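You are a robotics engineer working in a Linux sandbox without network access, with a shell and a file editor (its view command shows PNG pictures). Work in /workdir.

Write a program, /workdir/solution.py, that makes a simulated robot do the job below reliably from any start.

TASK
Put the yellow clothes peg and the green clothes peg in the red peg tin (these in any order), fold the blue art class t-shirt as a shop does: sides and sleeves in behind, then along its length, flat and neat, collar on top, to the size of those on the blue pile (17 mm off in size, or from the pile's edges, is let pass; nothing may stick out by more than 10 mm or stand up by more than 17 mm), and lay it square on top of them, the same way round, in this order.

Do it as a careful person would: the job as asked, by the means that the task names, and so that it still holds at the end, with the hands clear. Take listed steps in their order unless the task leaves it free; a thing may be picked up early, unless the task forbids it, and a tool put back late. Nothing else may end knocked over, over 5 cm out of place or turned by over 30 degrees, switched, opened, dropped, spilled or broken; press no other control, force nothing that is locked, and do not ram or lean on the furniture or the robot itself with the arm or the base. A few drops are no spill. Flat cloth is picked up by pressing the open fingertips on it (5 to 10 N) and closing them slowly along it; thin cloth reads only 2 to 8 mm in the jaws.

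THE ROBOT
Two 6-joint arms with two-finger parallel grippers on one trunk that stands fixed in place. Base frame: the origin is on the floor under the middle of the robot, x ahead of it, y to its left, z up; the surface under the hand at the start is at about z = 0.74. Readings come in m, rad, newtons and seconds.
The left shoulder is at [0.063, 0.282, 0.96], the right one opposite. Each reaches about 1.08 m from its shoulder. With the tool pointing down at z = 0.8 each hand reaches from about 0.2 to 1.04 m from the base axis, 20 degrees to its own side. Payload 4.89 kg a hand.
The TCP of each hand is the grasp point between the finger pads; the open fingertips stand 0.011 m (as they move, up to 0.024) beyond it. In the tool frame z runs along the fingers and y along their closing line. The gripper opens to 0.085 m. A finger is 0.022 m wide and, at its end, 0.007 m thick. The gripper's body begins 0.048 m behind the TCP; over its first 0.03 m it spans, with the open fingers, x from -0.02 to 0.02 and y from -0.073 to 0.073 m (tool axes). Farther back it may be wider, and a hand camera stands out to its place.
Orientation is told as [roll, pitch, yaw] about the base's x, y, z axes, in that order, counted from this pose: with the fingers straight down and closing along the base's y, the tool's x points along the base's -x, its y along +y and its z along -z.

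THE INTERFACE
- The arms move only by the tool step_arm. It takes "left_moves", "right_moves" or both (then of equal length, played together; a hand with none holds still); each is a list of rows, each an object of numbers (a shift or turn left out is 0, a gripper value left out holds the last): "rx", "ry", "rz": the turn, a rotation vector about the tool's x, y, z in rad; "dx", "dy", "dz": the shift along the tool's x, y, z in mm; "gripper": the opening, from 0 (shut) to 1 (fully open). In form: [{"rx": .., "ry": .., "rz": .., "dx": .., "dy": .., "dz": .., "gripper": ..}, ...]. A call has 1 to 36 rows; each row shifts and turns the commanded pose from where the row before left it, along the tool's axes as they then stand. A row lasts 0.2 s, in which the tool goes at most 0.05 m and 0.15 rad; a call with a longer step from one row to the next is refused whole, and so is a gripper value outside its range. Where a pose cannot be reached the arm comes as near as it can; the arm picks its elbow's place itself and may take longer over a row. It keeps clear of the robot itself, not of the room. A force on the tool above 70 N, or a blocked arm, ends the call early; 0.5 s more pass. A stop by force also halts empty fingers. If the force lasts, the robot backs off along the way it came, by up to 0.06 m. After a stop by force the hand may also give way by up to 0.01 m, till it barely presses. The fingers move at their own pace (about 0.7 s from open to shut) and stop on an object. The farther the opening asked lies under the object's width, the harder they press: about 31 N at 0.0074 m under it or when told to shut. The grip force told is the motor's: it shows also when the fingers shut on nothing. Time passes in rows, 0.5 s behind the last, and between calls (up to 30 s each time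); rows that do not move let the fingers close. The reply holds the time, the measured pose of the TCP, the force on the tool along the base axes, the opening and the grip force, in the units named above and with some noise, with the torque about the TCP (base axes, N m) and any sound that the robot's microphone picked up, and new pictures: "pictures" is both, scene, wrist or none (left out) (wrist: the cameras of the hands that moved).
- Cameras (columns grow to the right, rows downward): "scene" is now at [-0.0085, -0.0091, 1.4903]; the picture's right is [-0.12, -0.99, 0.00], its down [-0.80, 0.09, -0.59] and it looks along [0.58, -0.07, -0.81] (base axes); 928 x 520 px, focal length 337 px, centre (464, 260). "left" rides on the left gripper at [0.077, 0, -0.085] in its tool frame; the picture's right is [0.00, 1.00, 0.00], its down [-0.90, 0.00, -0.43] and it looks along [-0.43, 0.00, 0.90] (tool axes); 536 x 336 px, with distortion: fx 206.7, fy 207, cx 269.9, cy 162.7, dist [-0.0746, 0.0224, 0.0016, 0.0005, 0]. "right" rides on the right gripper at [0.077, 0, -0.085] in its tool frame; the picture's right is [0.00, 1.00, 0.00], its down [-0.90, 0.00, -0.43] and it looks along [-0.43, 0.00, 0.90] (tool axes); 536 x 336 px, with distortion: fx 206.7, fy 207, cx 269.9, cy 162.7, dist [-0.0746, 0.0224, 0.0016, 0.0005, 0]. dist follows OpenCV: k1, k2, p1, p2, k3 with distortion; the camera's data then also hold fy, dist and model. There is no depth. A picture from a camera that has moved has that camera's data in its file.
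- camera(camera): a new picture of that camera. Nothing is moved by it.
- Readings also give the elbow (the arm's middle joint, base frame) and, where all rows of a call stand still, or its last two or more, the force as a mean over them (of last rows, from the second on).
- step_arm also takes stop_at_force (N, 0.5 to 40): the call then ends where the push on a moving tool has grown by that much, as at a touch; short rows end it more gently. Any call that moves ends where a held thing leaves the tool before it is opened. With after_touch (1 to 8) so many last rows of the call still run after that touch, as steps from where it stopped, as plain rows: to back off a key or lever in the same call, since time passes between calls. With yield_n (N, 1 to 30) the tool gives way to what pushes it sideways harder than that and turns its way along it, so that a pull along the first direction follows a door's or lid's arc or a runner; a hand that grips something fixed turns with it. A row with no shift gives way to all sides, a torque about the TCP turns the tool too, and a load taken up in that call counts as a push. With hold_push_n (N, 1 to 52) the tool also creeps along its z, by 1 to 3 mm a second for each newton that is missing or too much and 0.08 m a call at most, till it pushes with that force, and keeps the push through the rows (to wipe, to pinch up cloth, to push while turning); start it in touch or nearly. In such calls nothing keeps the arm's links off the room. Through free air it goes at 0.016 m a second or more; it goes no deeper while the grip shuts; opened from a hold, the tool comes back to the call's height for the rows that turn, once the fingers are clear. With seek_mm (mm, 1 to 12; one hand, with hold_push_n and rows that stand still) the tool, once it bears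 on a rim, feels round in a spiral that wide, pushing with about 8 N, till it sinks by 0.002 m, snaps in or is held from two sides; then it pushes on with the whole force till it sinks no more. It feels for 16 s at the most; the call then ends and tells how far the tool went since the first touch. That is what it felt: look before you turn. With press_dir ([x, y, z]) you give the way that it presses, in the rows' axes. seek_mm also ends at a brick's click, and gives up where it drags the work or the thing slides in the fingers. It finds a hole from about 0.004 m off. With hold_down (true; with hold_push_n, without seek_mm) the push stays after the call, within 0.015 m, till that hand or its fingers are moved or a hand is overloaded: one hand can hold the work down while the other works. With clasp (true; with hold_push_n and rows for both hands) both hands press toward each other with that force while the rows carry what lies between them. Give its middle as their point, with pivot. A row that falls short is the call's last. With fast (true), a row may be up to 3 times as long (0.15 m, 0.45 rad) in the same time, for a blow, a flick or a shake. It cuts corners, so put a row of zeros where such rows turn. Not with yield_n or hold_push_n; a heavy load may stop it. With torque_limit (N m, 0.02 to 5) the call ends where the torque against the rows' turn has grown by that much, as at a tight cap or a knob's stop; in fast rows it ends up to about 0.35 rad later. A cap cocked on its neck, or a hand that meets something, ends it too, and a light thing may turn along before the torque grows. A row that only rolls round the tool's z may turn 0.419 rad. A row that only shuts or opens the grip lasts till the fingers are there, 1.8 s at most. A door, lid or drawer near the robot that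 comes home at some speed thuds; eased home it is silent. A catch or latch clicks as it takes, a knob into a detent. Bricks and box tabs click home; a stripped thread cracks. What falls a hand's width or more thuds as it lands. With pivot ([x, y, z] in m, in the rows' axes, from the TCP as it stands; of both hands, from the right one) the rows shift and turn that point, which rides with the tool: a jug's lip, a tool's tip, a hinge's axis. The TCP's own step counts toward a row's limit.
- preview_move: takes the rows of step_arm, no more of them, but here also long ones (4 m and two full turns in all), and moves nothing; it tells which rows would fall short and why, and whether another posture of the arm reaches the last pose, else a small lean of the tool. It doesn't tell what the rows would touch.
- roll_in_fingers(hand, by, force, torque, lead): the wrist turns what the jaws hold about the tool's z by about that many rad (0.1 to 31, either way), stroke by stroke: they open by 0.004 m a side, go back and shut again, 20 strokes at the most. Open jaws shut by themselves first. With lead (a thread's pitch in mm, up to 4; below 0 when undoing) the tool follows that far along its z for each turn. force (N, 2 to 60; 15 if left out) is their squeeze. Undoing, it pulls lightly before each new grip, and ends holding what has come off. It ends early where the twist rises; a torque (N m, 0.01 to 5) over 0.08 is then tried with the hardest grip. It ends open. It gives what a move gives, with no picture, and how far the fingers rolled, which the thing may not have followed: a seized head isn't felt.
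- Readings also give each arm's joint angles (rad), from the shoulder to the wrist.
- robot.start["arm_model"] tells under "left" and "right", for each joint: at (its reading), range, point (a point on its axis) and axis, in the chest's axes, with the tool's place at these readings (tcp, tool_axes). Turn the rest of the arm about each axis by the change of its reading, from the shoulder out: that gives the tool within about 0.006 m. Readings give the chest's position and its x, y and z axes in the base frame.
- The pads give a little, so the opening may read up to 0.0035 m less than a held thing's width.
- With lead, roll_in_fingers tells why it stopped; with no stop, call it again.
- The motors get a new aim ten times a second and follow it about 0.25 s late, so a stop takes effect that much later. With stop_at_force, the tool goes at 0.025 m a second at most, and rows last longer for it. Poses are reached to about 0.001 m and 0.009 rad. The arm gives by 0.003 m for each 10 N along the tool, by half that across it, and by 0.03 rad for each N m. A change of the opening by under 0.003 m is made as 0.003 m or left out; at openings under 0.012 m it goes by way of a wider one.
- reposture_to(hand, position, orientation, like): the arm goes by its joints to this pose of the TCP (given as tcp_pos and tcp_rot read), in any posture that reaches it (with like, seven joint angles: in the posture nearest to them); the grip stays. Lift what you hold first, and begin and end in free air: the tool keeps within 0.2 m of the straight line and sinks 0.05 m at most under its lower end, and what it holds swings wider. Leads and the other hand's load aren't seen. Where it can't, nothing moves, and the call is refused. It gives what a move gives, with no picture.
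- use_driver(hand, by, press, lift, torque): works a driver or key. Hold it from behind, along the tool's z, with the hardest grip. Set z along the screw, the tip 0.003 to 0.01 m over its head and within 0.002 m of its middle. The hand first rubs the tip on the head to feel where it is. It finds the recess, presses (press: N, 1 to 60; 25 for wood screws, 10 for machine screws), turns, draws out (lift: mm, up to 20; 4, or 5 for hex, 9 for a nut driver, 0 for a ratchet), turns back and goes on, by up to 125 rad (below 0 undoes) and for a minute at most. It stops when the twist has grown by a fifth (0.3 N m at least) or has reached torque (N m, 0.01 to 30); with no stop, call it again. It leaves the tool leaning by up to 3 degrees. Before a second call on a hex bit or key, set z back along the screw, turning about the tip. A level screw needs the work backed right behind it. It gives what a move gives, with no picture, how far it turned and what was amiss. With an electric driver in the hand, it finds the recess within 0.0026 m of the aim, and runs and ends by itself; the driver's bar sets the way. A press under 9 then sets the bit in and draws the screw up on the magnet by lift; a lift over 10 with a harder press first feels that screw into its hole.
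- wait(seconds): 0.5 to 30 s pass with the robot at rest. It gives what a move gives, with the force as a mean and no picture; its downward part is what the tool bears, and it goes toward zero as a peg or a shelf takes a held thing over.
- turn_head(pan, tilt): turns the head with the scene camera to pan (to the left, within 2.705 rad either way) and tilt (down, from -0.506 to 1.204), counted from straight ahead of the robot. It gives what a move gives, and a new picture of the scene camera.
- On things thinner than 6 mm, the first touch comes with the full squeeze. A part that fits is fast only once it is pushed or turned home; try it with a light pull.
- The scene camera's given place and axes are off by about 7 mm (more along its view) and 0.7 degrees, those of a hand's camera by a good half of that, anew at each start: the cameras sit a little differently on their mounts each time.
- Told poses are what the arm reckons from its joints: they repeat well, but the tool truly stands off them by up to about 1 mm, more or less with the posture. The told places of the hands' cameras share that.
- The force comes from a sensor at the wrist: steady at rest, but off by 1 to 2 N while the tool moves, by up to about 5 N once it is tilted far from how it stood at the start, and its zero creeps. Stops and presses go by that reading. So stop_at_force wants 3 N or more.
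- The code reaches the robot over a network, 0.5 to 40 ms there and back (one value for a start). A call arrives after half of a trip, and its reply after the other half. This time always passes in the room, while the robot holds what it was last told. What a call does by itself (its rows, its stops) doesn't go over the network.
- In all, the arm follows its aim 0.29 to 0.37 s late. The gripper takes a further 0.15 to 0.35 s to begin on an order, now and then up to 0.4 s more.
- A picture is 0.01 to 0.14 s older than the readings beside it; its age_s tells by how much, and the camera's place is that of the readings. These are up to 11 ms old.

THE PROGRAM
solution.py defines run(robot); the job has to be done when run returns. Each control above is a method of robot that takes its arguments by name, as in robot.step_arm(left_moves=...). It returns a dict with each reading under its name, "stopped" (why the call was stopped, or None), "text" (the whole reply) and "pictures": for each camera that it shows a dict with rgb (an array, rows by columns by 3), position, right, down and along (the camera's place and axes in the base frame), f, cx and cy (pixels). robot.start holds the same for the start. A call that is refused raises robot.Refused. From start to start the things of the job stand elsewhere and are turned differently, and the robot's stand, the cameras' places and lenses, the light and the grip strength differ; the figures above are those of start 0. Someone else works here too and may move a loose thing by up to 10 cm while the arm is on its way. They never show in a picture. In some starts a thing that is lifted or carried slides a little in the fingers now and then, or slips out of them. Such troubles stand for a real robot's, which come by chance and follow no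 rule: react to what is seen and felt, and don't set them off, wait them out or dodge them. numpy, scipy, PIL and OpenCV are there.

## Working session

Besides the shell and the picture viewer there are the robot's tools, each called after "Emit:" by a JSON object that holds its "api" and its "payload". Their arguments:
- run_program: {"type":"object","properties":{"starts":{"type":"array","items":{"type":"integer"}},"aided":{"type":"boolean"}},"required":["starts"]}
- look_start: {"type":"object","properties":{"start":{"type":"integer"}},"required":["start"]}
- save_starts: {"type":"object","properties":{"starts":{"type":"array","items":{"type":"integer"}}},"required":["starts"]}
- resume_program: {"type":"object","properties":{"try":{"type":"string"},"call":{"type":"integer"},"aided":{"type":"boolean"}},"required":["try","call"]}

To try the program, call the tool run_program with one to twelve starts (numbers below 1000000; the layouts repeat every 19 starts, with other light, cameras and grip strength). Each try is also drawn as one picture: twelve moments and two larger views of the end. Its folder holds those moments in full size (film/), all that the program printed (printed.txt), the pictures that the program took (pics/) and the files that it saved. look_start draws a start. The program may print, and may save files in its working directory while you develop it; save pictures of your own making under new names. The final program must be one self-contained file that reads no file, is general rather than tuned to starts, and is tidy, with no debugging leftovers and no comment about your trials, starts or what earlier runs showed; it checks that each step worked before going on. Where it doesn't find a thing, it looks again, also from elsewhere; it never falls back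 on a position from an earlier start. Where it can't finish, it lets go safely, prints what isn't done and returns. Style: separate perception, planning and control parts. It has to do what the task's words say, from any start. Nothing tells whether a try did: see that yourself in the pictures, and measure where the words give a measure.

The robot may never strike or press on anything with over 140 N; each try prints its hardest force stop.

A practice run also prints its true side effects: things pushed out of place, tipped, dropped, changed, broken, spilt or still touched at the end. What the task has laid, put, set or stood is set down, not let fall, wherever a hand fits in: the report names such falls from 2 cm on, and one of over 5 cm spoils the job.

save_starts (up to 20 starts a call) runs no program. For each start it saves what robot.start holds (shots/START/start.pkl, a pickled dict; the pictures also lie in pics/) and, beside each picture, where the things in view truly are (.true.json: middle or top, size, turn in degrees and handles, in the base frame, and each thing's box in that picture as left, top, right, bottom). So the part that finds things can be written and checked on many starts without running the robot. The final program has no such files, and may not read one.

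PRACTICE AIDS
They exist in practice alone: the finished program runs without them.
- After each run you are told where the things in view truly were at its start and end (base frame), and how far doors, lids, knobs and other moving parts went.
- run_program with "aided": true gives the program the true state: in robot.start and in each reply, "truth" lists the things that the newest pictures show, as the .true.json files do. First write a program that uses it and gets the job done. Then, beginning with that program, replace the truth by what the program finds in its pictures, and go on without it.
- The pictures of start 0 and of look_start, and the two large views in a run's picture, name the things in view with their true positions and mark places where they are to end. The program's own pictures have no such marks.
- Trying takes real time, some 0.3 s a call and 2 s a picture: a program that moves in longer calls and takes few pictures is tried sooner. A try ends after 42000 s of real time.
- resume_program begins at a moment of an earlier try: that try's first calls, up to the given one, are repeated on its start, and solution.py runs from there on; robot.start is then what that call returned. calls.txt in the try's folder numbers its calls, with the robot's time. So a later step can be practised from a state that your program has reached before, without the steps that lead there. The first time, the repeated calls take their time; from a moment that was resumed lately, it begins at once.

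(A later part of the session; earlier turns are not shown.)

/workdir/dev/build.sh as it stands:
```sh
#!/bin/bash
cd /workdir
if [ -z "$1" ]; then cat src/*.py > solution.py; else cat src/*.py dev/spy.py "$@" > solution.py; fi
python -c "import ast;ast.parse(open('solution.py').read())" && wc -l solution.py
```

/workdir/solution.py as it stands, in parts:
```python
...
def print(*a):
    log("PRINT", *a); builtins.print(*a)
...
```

Emit:
{"api": "run_program", "payload": {"starts": [1054,1064,1067,1069,1071,1072,1073,1076,1077,1081,1082,1092], "aided": true}}

```text
start 1054: the program ran to its end; ended at 302 s after 159 calls; force stops 0; side effects: none; picture: runs/031_start1054/film.png
truly, at the start (base frame, m): yellow clothes peg middle [0.636, 0.382, 0.748], turned 61.0 degrees; peg tin top [0.91, -0.295, 0.744], turned -90.0 degrees; green clothes peg middle [0.815, 0.398, 0.748], turned -35.0 degrees; blue art class t-shirt middle [0.852, 0.112, 0.742], its own corners (two of the hem, then the upper outer ends) [[0.615, 0.27, 0.742], [0.627, -0.063, 0.742], [0.976, -0.136, 0.743], [0.957, 0.369, 0.743]], the middle of its top edge [1.055, 0.12, 0.742], 100% lying open; folded blue t-shirt middle [0.68, -0.21, 0.771], turned -82.0 degrees; folded blue t-shirt middle [0.691, -0.199, 0.75], turned -85.0 degrees
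truly, at the end (base frame, m): peg tin top [0.905, -0.295, 0.744], turned -90.0 degrees; green clothes peg middle [0.91, -0.3, 0.752], turned -77.0 degrees; blue art class t-shirt middle [0.671, -0.215, 0.794], its own corners (two of the hem, then the upper outer ends) [[0.76, -0.177, 0.792], [0.755, -0.236, 0.789], [0.727, -0.17, 0.796], [0.723, -0.256, 0.801]], the middle of its top edge [0.784, -0.203, 0.783], 28% lying open; folded blue t-shirt middle [0.68, -0.21, 0.771], turned -82.0 degrees
Done: the pegs are in the tin and the t-shirt lies folded on the pile.

start 1064: the program ran to its end; ended at 273 s after 144 calls; force stops 0; side effects: none; picture: runs/031_start1064/film.png
truly, at the start (base frame, m): yellow clothes peg middle [0.54, 0.363, 0.748], turned -123.0 degrees; peg tin top [0.71, -0.445, 0.744], turned -90.0 degrees; green clothes peg middle [0.496, 0.155, 0.748], turned 21.0 degrees; blue art class t-shirt middle [0.606, -0.039, 0.742], its own corners (two of the hem, then the upper outer ends) [[0.358, 0.102, 0.742], [0.393, -0.229, 0.742], [0.747, -0.278, 0.743], [0.694, 0.224, 0.743]], the middle of its top edge [0.808, -0.018, 0.742], 100% lying open; folded blue t-shirt middle [0.494, -0.389, 0.771], turned -82.0 degrees; folded blue t-shirt middle [0.506, -0.379, 0.75], turned -85.0 degrees; red peg tin middle [0.71, -0.445, 0.757], turned -90.0 degrees
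truly, at the end (base frame, m): yellow clothes peg middle [0.724, -0.454, 0.753], turned 94.0 degrees; peg tin top [0.711, -0.445, 0.744], turned -89.0 degrees; green clothes peg middle [0.702, -0.448, 0.752], turned -89.0 degrees; blue art class t-shirt middle [0.482, -0.389, 0.794], its own corners (two of the hem, then the upper outer ends) [[0.559, -0.35, 0.792], [0.566, -0.381, 0.789], [0.522, -0.347, 0.796], [0.537, -0.428, 0.802]], the middle of its top edge [0.597, -0.388, 0.783], 28% lying open; folded blue t-shirt middle [0.492, -0.389, 0.771], turned -82.0 degrees; folded blue t-shirt middle [0.503, -0.379, 0.75], turned -85.0 degrees; red peg tin middle [0.711, -0.445, 0.757], turned -89.0 degrees
Done: the pegs are in the tin and the t-shirt lies folded on the pile.

start 1067: the program ran to its end; ended at 289 s after 159 calls; force stops 0; side effects: none; picture: runs/031_start1067/film.png
truly, at the start (base frame, m): yellow clothes peg middle [0.534, 0.413, 0.748], turned -97.0 degrees; peg tin top [0.86, -0.295, 0.744], turned -90.0 degrees; green clothes peg middle [0.816, 0.453, 0.748], turned 172.0 degrees; blue art class t-shirt middle [0.784, 0.099, 0.742], its own corners (two of the hem, then the upper outer ends) [[0.539, 0.244, 0.742], [0.568, -0.087, 0.742], [0.92, -0.143, 0.743], [0.876, 0.36, 0.743]], the middle of its top edge [0.986, 0.116, 0.742], 100% lying open; folded blue t-shirt middle [0.627, -0.307, 0.771], turned -93.0 degrees; folded blue t-shirt middle [0.637, -0.306, 0.75], turned -95.0 degrees; red peg tin middle [0.86, -0.295, 0.757], turned -90.0 degrees
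truly, at the end (base frame, m): yellow clothes peg middle [0.848, -0.299, 0.752], turned 90.0 degrees; peg tin top [0.857, -0.295, 0.744], turned -89.0 degrees; green clothes peg middle [0.875, -0.293, 0.753], turned 94.0 degrees; blue art class t-shirt middle [0.615, -0.307, 0.794], its own corners (two of the hem, then the upper outer ends) [[0.702, -0.298, 0.791], [0.699, -0.339, 0.793], [0.666, -0.265, 0.791], [0.669, -0.351, 0.806]], the middle of its top edge [0.73, -0.315, 0.783], 27% lying open; folded blue t-shirt middle [0.627, -0.307, 0.771], turned -93.0 degrees; folded blue t-shirt middle [0.637, -0.306, 0.75], turned -95.0 degrees
Done: the pegs are in the tin and the t-shirt lies folded on the pile.

start 1069: the program ran to its end; ended at 312 s after 174 calls; force stops 0; side effects: none; picture: runs/031_start1069/film.png
truly, at the start (base frame, m): yellow clothes peg middle [0.629, 0.566, 0.748], turned -178.0 degrees; peg tin top [0.81, -0.245, 0.744], turned -90.0 degrees; green clothes peg middle [0.861, 0.486, 0.748], turned 175.0 degrees; blue art class t-shirt middle [0.756, 0.175, 0.742], its own corners (two of the hem, then the upper outer ends) [[0.505, 0.309, 0.742], [0.549, -0.021, 0.742], [0.903, -0.06, 0.743], [0.836, 0.44, 0.743]], the middle of its top edge [0.957, 0.202, 0.742], 100% lying open; folded blue t-shirt middle [0.58, -0.187, 0.771], turned -97.0 degrees; folded blue t-shirt middle [0.59, -0.191, 0.75], turned -100.0 degrees; red peg tin middle [0.81, -0.245, 0.757], turned -90.0 degrees
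truly, at the end (base frame, m): yellow clothes peg middle [0.801, -0.242, 0.752], turned -90.0 degrees; peg tin top [0.811, -0.245, 0.744], turned -90.0 degrees; green clothes peg middle [0.83, -0.244, 0.753], turned -88.0 degrees; blue art class t-shirt middle [0.568, -0.186, 0.794], its own corners (two of the hem, then the upper outer ends) [[0.65, -0.178, 0.786], [0.661, -0.238, 0.787], [0.638, -0.175, 0.797], [0.614, -0.234, 0.798]], the middle of its top edge [0.684, -0.196, 0.783], 29% lying open; folded blue t-shirt middle [0.58, -0.187, 0.771], turned -97.0 degrees
Done: the pegs are in the tin and the t-shirt lies folded on the pile.

start 1071: the program ran to its end; ended at 296 s after 159 calls; force stops 0; side effects: none; picture: runs/031_start1071/film.png
truly, at the start (base frame, m): yellow clothes peg middle [0.677, 0.308, 0.748], turned -7.0 degrees; peg tin top [0.91, -0.345, 0.744], turned -90.0 degrees; green clothes peg middle [0.738, 0.432, 0.748], turned 124.0 degrees; blue art class t-shirt middle [0.797, 0.049, 0.742], its own corners (two of the hem, then the upper outer ends) [[0.543, 0.179, 0.742], [0.593, -0.151, 0.742], [0.949, -0.183, 0.743], [0.872, 0.316, 0.743]], the middle of its top edge [0.998, 0.08, 0.742], 100% lying open; folded blue t-shirt middle [0.676, -0.256, 0.771], turned -95.0 degrees; folded blue t-shirt middle [0.686, -0.258, 0.75], turned -98.0 degrees
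truly, at the end (base frame, m): yellow clothes peg middle [0.894, -0.355, 0.752], turned -87.0 degrees; peg tin top [0.906, -0.345, 0.744], turned -89.0 degrees; green clothes peg middle [0.92, -0.345, 0.753], turned 99.0 degrees; blue art class t-shirt middle [0.663, -0.256, 0.793], its own corners (two of the hem, then the upper outer ends) [[0.76, -0.233, 0.788], [0.749, -0.282, 0.79], [0.731, -0.225, 0.792], [0.704, -0.311, 0.801]], the middle of its top edge [0.775, -0.272, 0.783], 28% lying open; folded blue t-shirt middle [0.676, -0.256, 0.771], turned -95.0 degrees; folded blue t-shirt middle [0.686, -0.258, 0.75], turned -98.0 degrees
Done: the pegs are in the tin and the t-shirt lies folded on the pile.

start 1072: the program ran to its end; ended at 300 s after 159 calls; force stops 0; side effects: none; picture: runs/031_start1072/film.png
truly, at the start (base frame, m): yellow clothes peg middle [0.65, 0.241, 0.748], turned -93.0 degrees; peg tin top [0.91, -0.395, 0.744], turned -90.0 degrees; green clothes peg middle [0.788, 0.31, 0.748], turned 137.0 degrees; blue art class t-shirt middle [0.806, 0.011, 0.742], its own corners (two of the hem, then the upper outer ends) [[0.558, 0.152, 0.742], [0.593, -0.179, 0.742], [0.947, -0.228, 0.743], [0.894, 0.274, 0.743]], the middle of its top edge [1.008, 0.032, 0.742], 100% lying open; folded blue t-shirt middle [0.691, -0.342, 0.771], turned -75.0 degrees; folded blue t-shirt middle [0.701, -0.329, 0.75], turned -78.0 degrees
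truly, at the end (base frame, m): yellow clothes peg middle [0.897, -0.399, 0.752], turned 90.0 degrees; peg tin top [0.909, -0.396, 0.744], turned -89.0 degrees; green clothes peg middle [0.928, -0.398, 0.753], turned 88.0 degrees; blue art class t-shirt middle [0.679, -0.346, 0.793], its own corners (two of the hem, then the upper outer ends) [[0.762, -0.293, 0.792], [0.768, -0.34, 0.791], [0.728, -0.287, 0.793], [0.741, -0.369, 0.802]], the middle of its top edge [0.791, -0.326, 0.783], 28% lying open; folded blue t-shirt middle [0.688, -0.343, 0.771], turned -75.0 degrees; folded blue t-shirt middle [0.698, -0.33, 0.75], turned -78.0 degrees
Done: the pegs are in the tin and the t-shirt lies folded on the pile.

start 1073: the program ran to its end; ended at 298 s after 159 calls; force stops 0; side effects: none; picture: runs/031_start1073/film.png
truly, at the start (base frame, m): yellow clothes peg middle [0.636, 0.382, 0.748], turned 61.0 degrees; peg tin top [0.91, -0.295, 0.744], turned -90.0 degrees; green clothes peg middle [0.815, 0.398, 0.748], turned -35.0 degrees; blue art class t-shirt middle [0.852, 0.112, 0.742], its own corners (two of the hem, then the upper outer ends) [[0.615, 0.27, 0.742], [0.627, -0.063, 0.742], [0.976, -0.136, 0.743], [0.957, 0.369, 0.743]], the middle of its top edge [1.055, 0.12, 0.742], 100% lying open; folded blue t-shirt middle [0.68, -0.21, 0.771], turned -82.0 degrees; folded blue t-shirt middle [0.691, -0.199, 0.75], turned -85.0 degrees
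truly, at the end (base frame, m): yellow clothes peg middle [0.897, -0.304, 0.752], turned -89.0 degrees; peg tin top [0.907, -0.294, 0.744], turned -89.0 degrees; green clothes peg middle [0.927, -0.306, 0.753], turned -85.0 degrees; blue art class t-shirt middle [0.666, -0.213, 0.793], its own corners (two of the hem, then the upper outer ends) [[0.763, -0.169, 0.787], [0.761, -0.229, 0.786], [0.721, -0.19, 0.789], [0.709, -0.251, 0.796]], the middle of its top edge [0.78, -0.197, 0.783], 28% lying open; folded blue t-shirt middle [0.68, -0.21, 0.771], turned -82.0 degrees
Done: the pegs are in the tin and the t-shirt lies folded on the pile.

start 1076: the program ran to its end; ended at 287 s after 159 calls; force stops 0; side effects: none; picture: runs/031_start1076/film.png
truly, at the start (base frame, m): yellow clothes peg middle [0.591, 0.358, 0.748], turned -179.0 degrees; peg tin top [0.71, -0.295, 0.744], turned -90.0 degrees; green clothes peg middle [0.629, 0.466, 0.748], turned -10.0 degrees; blue art class t-shirt middle [0.576, 0.111, 0.742], its own corners (two of the hem, then the upper outer ends) [[0.329, 0.253, 0.742], [0.363, -0.078, 0.743], [0.715, -0.128, 0.743], [0.663, 0.371, 0.744]], the middle of its top edge [0.778, 0.131, 0.742], 100% lying open; folded blue t-shirt middle [0.497, -0.233, 0.771], turned -100.0 degrees; folded blue t-shirt middle [0.507, -0.236, 0.75], turned -102.0 degrees; red peg tin middle [0.71, -0.295, 0.757], turned -90.0 degrees
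truly, at the end (base frame, m): yellow clothes peg middle [0.699, -0.308, 0.752], turned 89.0 degrees; peg tin top [0.711, -0.295, 0.744], turned -90.0 degrees; green clothes peg middle [0.73, -0.295, 0.753], turned -90.0 degrees; blue art class t-shirt middle [0.48, -0.228, 0.794], its own corners (two of the hem, then the upper outer ends) [[0.575, -0.206, 0.795], [0.564, -0.261, 0.792], [0.54, -0.191, 0.793], [0.523, -0.28, 0.801]], the middle of its top edge [0.592, -0.254, 0.783], 28% lying open; red peg tin middle [0.711, -0.295, 0.757], turned -90.0 degrees; folded blue t-shirt middle [0.492, -0.232, 0.771], turned -100.0 degrees; folded blue t-shirt middle [0.502, -0.234, 0.75], turned -102.0 degrees
Done: the pegs are in the tin and the t-shirt lies folded on the pile.

start 1077: the program ran to its end; ended at 318 s after 174 calls; force stops 0; side effects: none; picture: runs/031_start1077/film.png
truly, at the start (base frame, m): yellow clothes peg middle [0.618, 0.427, 0.748], turned -30.0 degrees; peg tin top [0.86, -0.245, 0.744], turned -90.0 degrees; green clothes peg middle [0.777, 0.455, 0.748], turned -95.0 degrees; blue art class t-shirt middle [0.767, 0.151, 0.742], its own corners (two of the hem, then the upper outer ends) [[0.526, 0.303, 0.742], [0.546, -0.029, 0.742], [0.897, -0.093, 0.743], [0.866, 0.41, 0.743]], the middle of its top edge [0.97, 0.164, 0.742], 100% lying open; folded blue t-shirt middle [0.618, -0.23, 0.771], turned -86.0 degrees; folded blue t-shirt middle [0.63, -0.224, 0.75], turned -89.0 degrees
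truly, at the end (base frame, m): yellow clothes peg middle [0.849, -0.238, 0.752], turned 91.0 degrees; peg tin top [0.859, -0.245, 0.744], turned -90.0 degrees; green clothes peg middle [0.871, -0.24, 0.752], turned -90.0 degrees; blue art class t-shirt middle [0.603, -0.232, 0.795], its own corners (two of the hem, then the upper outer ends) [[0.693, -0.19, 0.784], [0.696, -0.235, 0.789], [0.661, -0.182, 0.797], [0.651, -0.285, 0.806]], the middle of its top edge [0.716, -0.234, 0.783], 27% lying open; folded blue t-shirt middle [0.618, -0.23, 0.771], turned -86.0 degrees; folded blue t-shirt middle [0.63, -0.224, 0.75], turned -89.0 degrees
Done: the pegs are in the tin and the t-shirt lies folded on the pile.

start 1081: the program ran to its end; ended at 327 s after 174 calls; force stops 0; side effects: none; picture: runs/031_start1081/film.png
truly, at the start (base frame, m): yellow clothes peg middle [0.678, 0.374, 0.748], turned 95.0 degrees; peg tin top [0.86, -0.345, 0.744], turned -90.0 degrees; green clothes peg middle [0.841, 0.404, 0.748], turned -154.0 degrees; blue art class t-shirt middle [0.793, 0.045, 0.742], its own corners (two of the hem, then the upper outer ends) [[0.548, 0.19, 0.742], [0.577, -0.141, 0.742], [0.929, -0.197, 0.742], [0.885, 0.306, 0.743]], the middle of its top edge [0.995, 0.062, 0.742], 100% lying open; folded blue t-shirt middle [0.658, -0.315, 0.771], turned -86.0 degrees; folded blue t-shirt middle [0.67, -0.308, 0.75], turned -89.0 degrees
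truly, at the end (base frame, m): yellow clothes peg middle [0.849, -0.348, 0.752], turned -89.0 degrees; peg tin top [0.858, -0.345, 0.744], turned -90.0 degrees; green clothes peg middle [0.873, -0.349, 0.753], turned 96.0 degrees; blue art class t-shirt middle [0.642, -0.317, 0.794], its own corners (two of the hem, then the upper outer ends) [[0.735, -0.297, 0.791], [0.732, -0.314, 0.792], [0.701, -0.273, 0.793], [0.682, -0.363, 0.797]], the middle of its top edge [0.751, -0.317, 0.783], 27% lying open; folded blue t-shirt middle [0.655, -0.315, 0.771], turned -86.0 degrees; folded blue t-shirt middle [0.667, -0.309, 0.75], turned -89.0 degrees
Done: the pegs are in the tin and the t-shirt lies folded on the pile.

start 1082: the program ran to its end; ended at 326 s after 171 calls; force stops 0; side effects: none; picture: runs/031_start1082/film.png
truly, at the start (base frame, m): yellow clothes peg middle [0.634, 0.398, 0.748], turned 44.0 degrees; peg tin top [0.86, -0.245, 0.744], turned -90.0 degrees; green clothes peg middle [0.744, 0.507, 0.748], turned 52.0 degrees; blue art class t-shirt middle [0.756, 0.161, 0.742], its own corners (two of the hem, then the upper outer ends) [[0.508, 0.302, 0.742], [0.543, -0.029, 0.742], [0.897, -0.078, 0.743], [0.844, 0.424, 0.743]], the middle of its top edge [0.958, 0.182, 0.742], 100% lying open; folded blue t-shirt middle [0.641, -0.238, 0.771], turned -105.0 degrees; folded blue t-shirt middle [0.65, -0.237, 0.75], turned -108.0 degrees; red peg tin middle [0.86, -0.245, 0.757], turned -90.0 degrees
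truly, at the end (base frame, m): yellow clothes peg middle [0.847, -0.234, 0.752], turned 90.0 degrees; peg tin top [0.858, -0.245, 0.744], turned -90.0 degrees; green clothes peg middle [0.874, -0.239, 0.753], turned 88.0 degrees; blue art class t-shirt middle [0.633, -0.24, 0.793], its own corners (two of the hem, then the upper outer ends) [[0.719, -0.213, 0.784], [0.704, -0.28, 0.787], [0.708, -0.22, 0.787], [0.669, -0.302, 0.801]], the middle of its top edge [0.748, -0.281, 0.783], 30% lying open; folded blue t-shirt middle [0.641, -0.238, 0.771], turned -105.0 degrees; folded blue t-shirt middle [0.65, -0.237, 0.75], turned -108.0 degrees
Done: the pegs are in the tin and the t-shirt lies folded on the pile.

start 1092: the program ran to its end; ended at 353 s after 184 calls; force stops 0; side effects: none; picture: runs/031_start1092/film.png
truly, at the start (base frame, m): yellow clothes peg middle [0.636, 0.382, 0.748], turned 61.0 degrees; peg tin top [0.91, -0.295, 0.744], turned -90.0 degrees; green clothes peg middle [0.815, 0.398, 0.748], turned -35.0 degrees; blue art class t-shirt middle [0.852, 0.112, 0.742], its own corners (two of the hem, then the upper outer ends) [[0.615, 0.27, 0.742], [0.627, -0.063, 0.742], [0.976, -0.136, 0.743], [0.957, 0.369, 0.743]], the middle of its top edge [1.055, 0.12, 0.742], 100% lying open; folded blue t-shirt middle [0.68, -0.21, 0.771], turned -82.0 degrees; folded blue t-shirt middle [0.691, -0.199, 0.75], turned -85.0 degrees; red peg tin middle [0.91, -0.295, 0.757], turned -90.0 degrees
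truly, at the end (base frame, m): yellow clothes peg middle [0.897, -0.304, 0.752], turned -88.0 degrees; peg tin top [0.906, -0.294, 0.744], turned -89.0 degrees; green clothes peg middle [0.927, -0.301, 0.753], turned -88.0 degrees; blue art class t-shirt middle [0.671, -0.215, 0.793], its own corners (two of the hem, then the upper outer ends) [[0.757, -0.18, 0.791], [0.752, -0.213, 0.791], [0.725, -0.162, 0.792], [0.725, -0.254, 0.795]], the middle of its top edge [0.788, -0.203, 0.783], 28% lying open; folded blue t-shirt middle [0.68, -0.21, 0.771], turned -82.0 degrees
Done: the pegs are in the tin and the t-shirt lies folded on the pile.
```

```bash
cd /workdir; for d in runs/031_*; do echo "${d##*start} $(grep -h '^PLAN' $d/log.txt | cut -c6-) | $(grep -h '^REL end' $d/log.txt | sed 's/own.*neck/neck/; s/REL end corners//') | stops $(grep -c STOP $d/log.txt) notes $(grep -c NOTE $d/log.txt)"; done; grep -h "STOP\|NOTE" runs/031_*/log.txt | cut -c1-230 | head -8; grep -h INTIN runs/031_start1054/log.txt | tail -2; python dev/rep2.py 031 end
```

```text
1054 [0.766 0.134 0.74 ] 35 |  (-109,75,19) (-113,-81,9) (105,-91,13) (93,91,6) neck (103,-7,1) mid (-9,-3,12) top 29 | stops 1 notes 0
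1064 [0.589 0.051 0.74 ] 50 |  (-106,87,23) (-104,-88,7) (98,-100,5) (92,95,11) neck (104,-13,1) mid (-9,1,12) top 30 | stops 1 notes 0
1067 [0.715 0.127 0.74 ] 50 |  (-111,79,23) (-111,-86,17) (122,-52,12) (92,96,6) neck (103,-2,1) mid (-11,0,12) top 31 | stops 1 notes 0
1069 [0.679 0.196 0.74 ] 50 |  (-110,-89,18) (105,-85,19) (89,101,1) (-113,79,25) neck (104,3,1) mid (-12,0,12) top 30 | stops 1 notes 0
1071 [0.761 0.116 0.74 ] 40 |  (-114,-77,18) (94,-94,8) (91,91,15) (-111,80,21) neck (100,-7,1) mid (-12,-1,11) top 30 | stops 1 notes 0
1072 [0.754 0.07  0.74 ] 45 |  (-108,78,21) (-112,-81,15) (99,-98,12) (96,89,8) neck (103,-10,1) mid (-9,0,11) top 29 | stops 1 notes 0
1073 [0.773 0.134 0.74 ] 35 |  (-105,87,15) (-117,-80,4) (95,-92,8) (91,94,11) neck (100,-1,1) mid (-14,-1,11) top 30 | stops 1 notes 0
1076 [0.593 0.154 0.74 ] 60 |  (-107,-87,18) (106,-81,16) (88,95,4) (-114,78,25) neck (102,-4,1) mid (-12,1,12) top 30 | stops 3 notes 0
1077 [0.706 0.173 0.74 ] 45 |  (-112,78,11) (-114,-81,15) (97,-90,12) (86,87,9) neck (97,-10,1) mid (-15,0,13) top 30 | stops 1 notes 0
1081 [0.723 0.104 0.74 ] 50 |  (-106,85,22) (-114,-82,8) (94,-96,9) (87,90,6) neck (95,-8,1) mid (-13,-1,12) top 31 | stops 1 notes 0
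1082 [0.713 0.171 0.74 ] 45 |  (-112,-83,14) (113,-91,12) (104,86,4) (-104,81,17) neck (114,-13,1) mid (-7,-4,11) top 29 | stops 1 notes 0
1092 [0.769 0.144 0.74 ] 35 |  (-109,74,21) (-108,-86,7) (103,-97,8) (96,87,10) neck (107,-8,1) mid (-9,-3,11) top 26 | stops 1 notes 0
  #98 t=164.7 real=153 set_peg_in_tin/lower 3 r [0.9128, -0.2854, 0.7904] F[0.6, -0.4, -0.1] w0.0184 STOP stopped in row 3 (right hand): the force on the tool changed by as much as was asked; the 
  #83 t=137.0 real=134 set_peg_in_tin/lower 3 r [0.7166, -0.4469, 0.7891] F[0.2, 0.3, 0.9] w0.0182 STOP stopped in row 3 (right hand): the force on the tool changed by as much as was asked; the 
  #98 t=159.4 real=153 set_peg_in_tin/lower 3 r [0.8636, -0.297, 0.7891] F[-0.3, 0.7, 1.1] w0.0188 STOP stopped in row 3 (right hand): the force on the tool changed by as much as was asked; the 
  #113 t=179.6 real=167 set_peg_in_tin/lower 3 r [0.8165, -0.2432, 0.7888] F[-0.4, -0.1, 1.1] w0.0184 STOP stopped in row 3 (right hand): the force on the tool changed by as much as was asked; the 
  #98 t=159.9 real=146 set_peg_in_tin/lower 3 r [0.9125, -0.3434, 0.7886] F[-0.1, 0.2, 1.0] w0.0188 STOP stopped in row 3 (right hand): the force on the tool changed by as much as was asked; the 
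  #98 t=157.3 real=154 set_peg_in_tin/lower 3 r [0.9144, -0.3982, 0.7893] F[-0.7, 0.3, 1.1] w0.0184 STOP stopped in row 3 (right hand): the force on the tool changed by as much as was asked; the 
  #98 t=166.2 real=158 set_peg_in_tin/lower 3 r [0.9127, -0.2946, 0.7904] F[0.4, 0.7, -0.2] w0.0179 STOP stopped in row 3 (right hand): the force on the tool changed by as much as was asked; the 
  #59 t=96.1 real=105 set_peg_in_tin/lower 2 r [0.702, -0.2916, 0.7776] F[0.4, -1.7, 0.4] w0.0192 STOP stopped in row 2 (right hand): the force on the tool changed by as much as was asked; the 
INTIN yellow True (array([  5., -20.]), 0.752, -87.0, 0)
INTIN green True (array([5., 5.]), 0.752, -77.0, 0)
```

View /workdir/view/a.png

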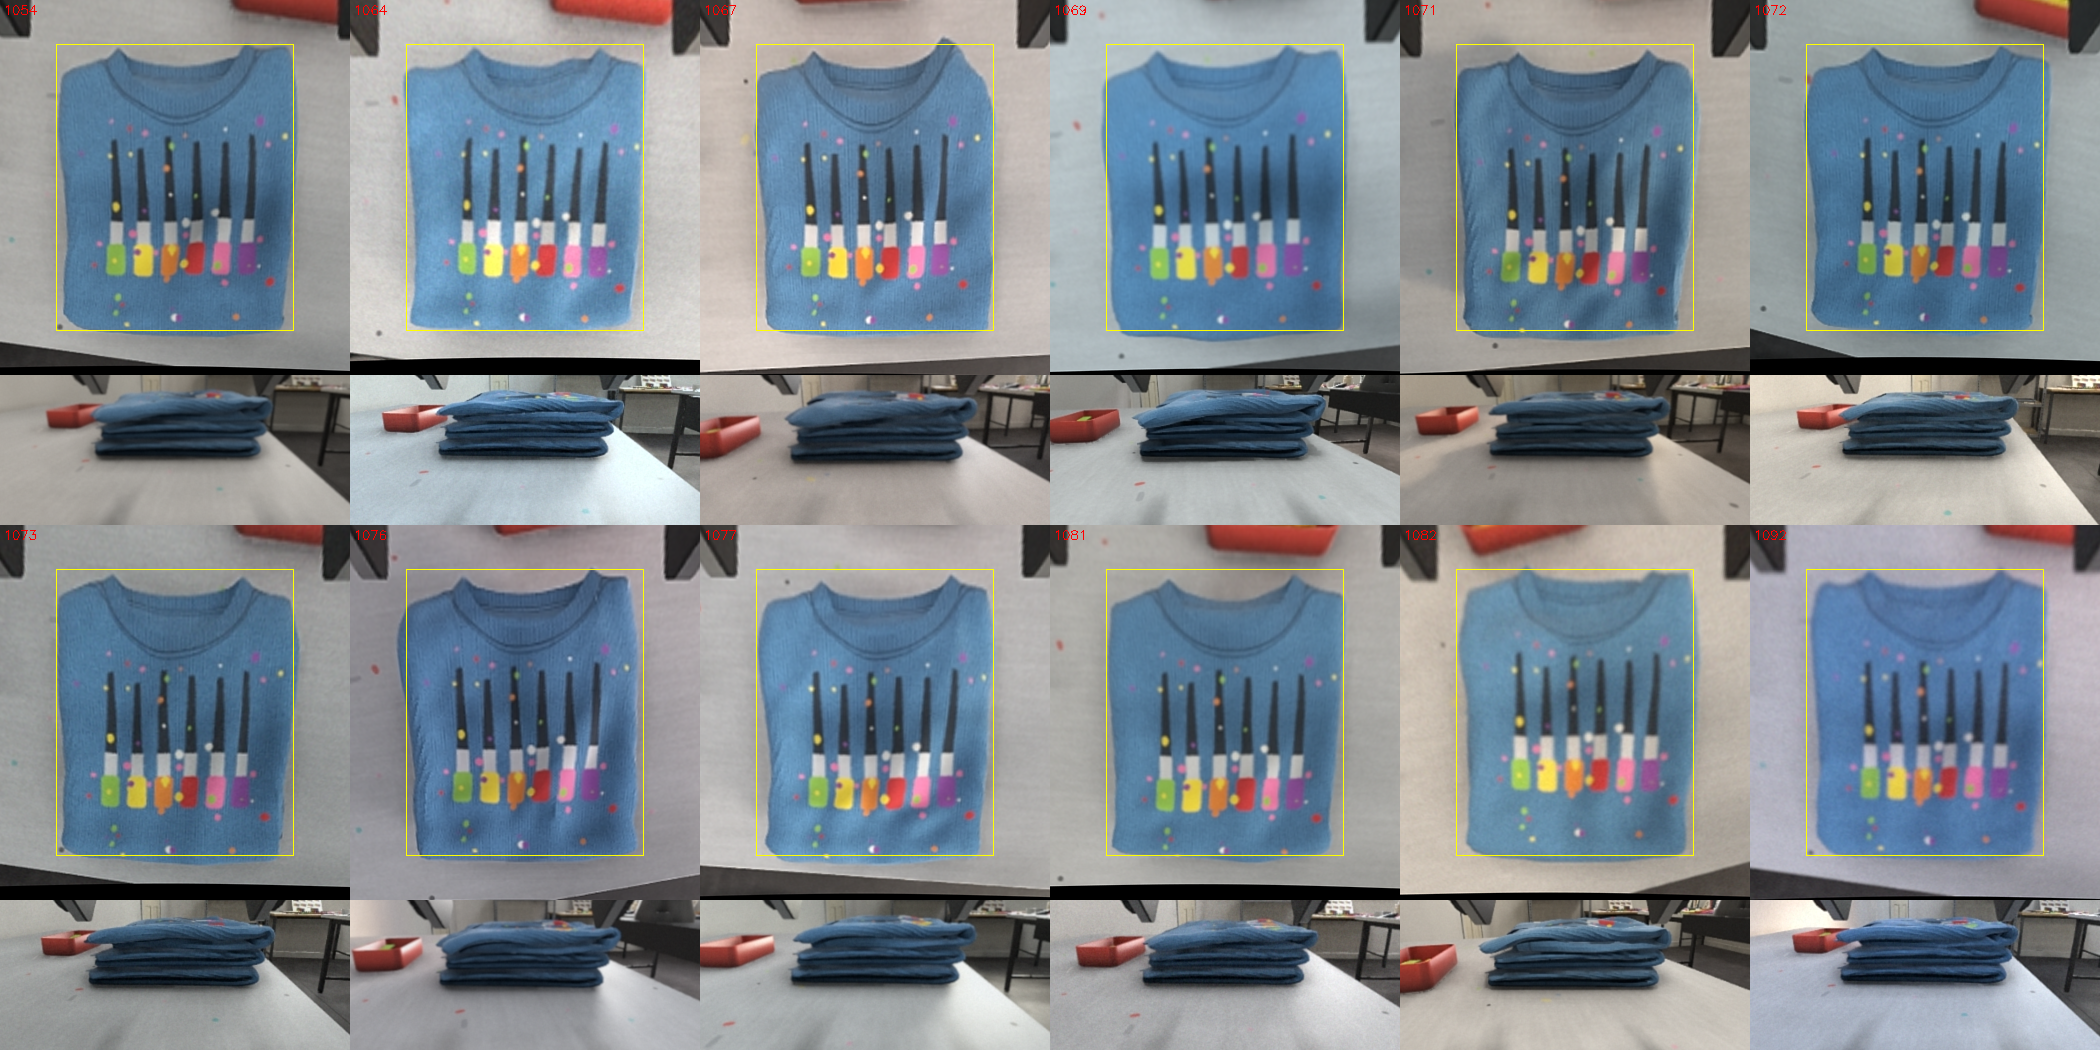

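```bash
cd /workdir && dev/build.sh && awk 'length>120 {print FILENAME": "FNR}' solution.py; grep -n "open(\|truth\|log(\|imwrite\|pickle" solution.py; sed -n '/^class LengthFold/,/^def fingers_over/p' solution.py | head -62; python - <<'EOF'
import ast,re
s=open('/workdir/solution.py').read(); t=ast.parse(s)
names={n.name for n in ast.walk(t) if isinstance(n,(ast.FunctionDef,ast.ClassDef))}|{n.id for n in ast.walk(t) if isinstance(n,ast.Name) and n.id.isupper()}
print('unused:',[n for n in names if len(re.findall(r'\b'+n+r'\b',s))<2])
EOF
cp solution.py dev/solution_v3.py
```

```text
1211 solution.py
class LengthFold:
    """Pinch the strip across its middle, let it hang doubled, and lay it on the pile.

    While it hangs, the hands lean further apart, which keeps the sleeves from swinging out.
    The pinch lies at a slight slant, as the overlapping sides make the halves settle askew."""

    OPENINGS = (0.048, 0.058, 0.066)
    SPREAD = 0.036  # from the strip's middle line to each hand
    BEND = 0.005  # the length that the rounded fold takes up
    SLANT, LEAN, MORE_LEAN = deg((-0.8, 28, 16))
    ROLL_LEEWAY = range(-30, 25, 2)  # in degrees

    def __init__(self, strip, pile, opening=OPENINGS[0]):
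        self.opening = opening
        middle = strip.at(strip.length / 2 - pile.length - self.BEND, up=TABLE - strip.middle[2])
        self.line = Place(middle, strip.heading + self.SLANT)
        self.end = pile.shifted(0.44 * opening - pile.length / 2)

    def hands(self, place, ahead=0.0, up=0.0, roll=0.0, hanging=0.0, grip=None):
        """Poses counted from a place and rolled by some degrees, or as near that as the arms have room for."""
        tried = []
        for change in sorted(self.ROLL_LEEWAY, key=abs):
            poses = {side: fingers_at(place.at(ahead, sign * self.SPREAD, up), place.heading - sign * np.pi / 2,
                                      self.LEAN + hanging * self.MORE_LEAN, -sign * deg(roll + change), grip)
                     for side, sign in SIGN.items()}
            tried.append((slack(poses), poses))
            if tried[-1][0] > 0 or not roll:
                break
        return max(tried, key=lambda attempt: attempt[0])[1]

    def pinch(self):
        return self.hands(self.line, up=0.004, grip=self.opening)

    def lift(self):
        return [self.hands(self.line, *stage) for stage in (
            (0.02, 0.04, 5, 0.1), (0.08, 0.12, 25, 0.6), (0.13, 0.2, 40, 1), (0.13, 0.28, 40, 1))]

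    def reach(self):
        """How far over the pile to hold the hanging shirt: at its far edge, or as near it as the arms get."""
        def room(ahead):
            return min(0.0, slack(self.hands(self.end, ahead, 0.24, 40, 1)))

        return max(np.arange(0.228, 0.14, -0.005), key=room)

    def carry(self):
        start, end = self.line.shifted(0.13, up=0.28), self.end.shifted(self.reach(), up=0.24)
        return [self.hands(start.toward(end, share), 0, 0, 40, 1) for share in np.linspace(0, 1, 9)[1:]]

    def lay(self):
        reach = self.reach()
        return [self.hands(self.end, min(ahead, reach), *stage) for ahead, *stage in (
            (0.224, 0.192, 38, 1), (0.163, 0.155, 32, 1), (0.085, 0.095, 24, 1), (0.024, 0.045, 17, 0.4),
            (0.001, 0.02, 15), (0.001, 0.014, 15))]

    def leave(self):
        return [self.hands(self.end, *stage, grip=0.028) for stage in (
            *3 * [(-0.008, 0.016, 15)], (-0.022, 0.055, 15), (-0.025, 0.12, 5))]


def fold_stages(fold, strip, pile):
    """The poses of both folds that decide whether the arms have room for a strip's place."""
    yield from fold.leave(strip)[2:]
unused: []
```

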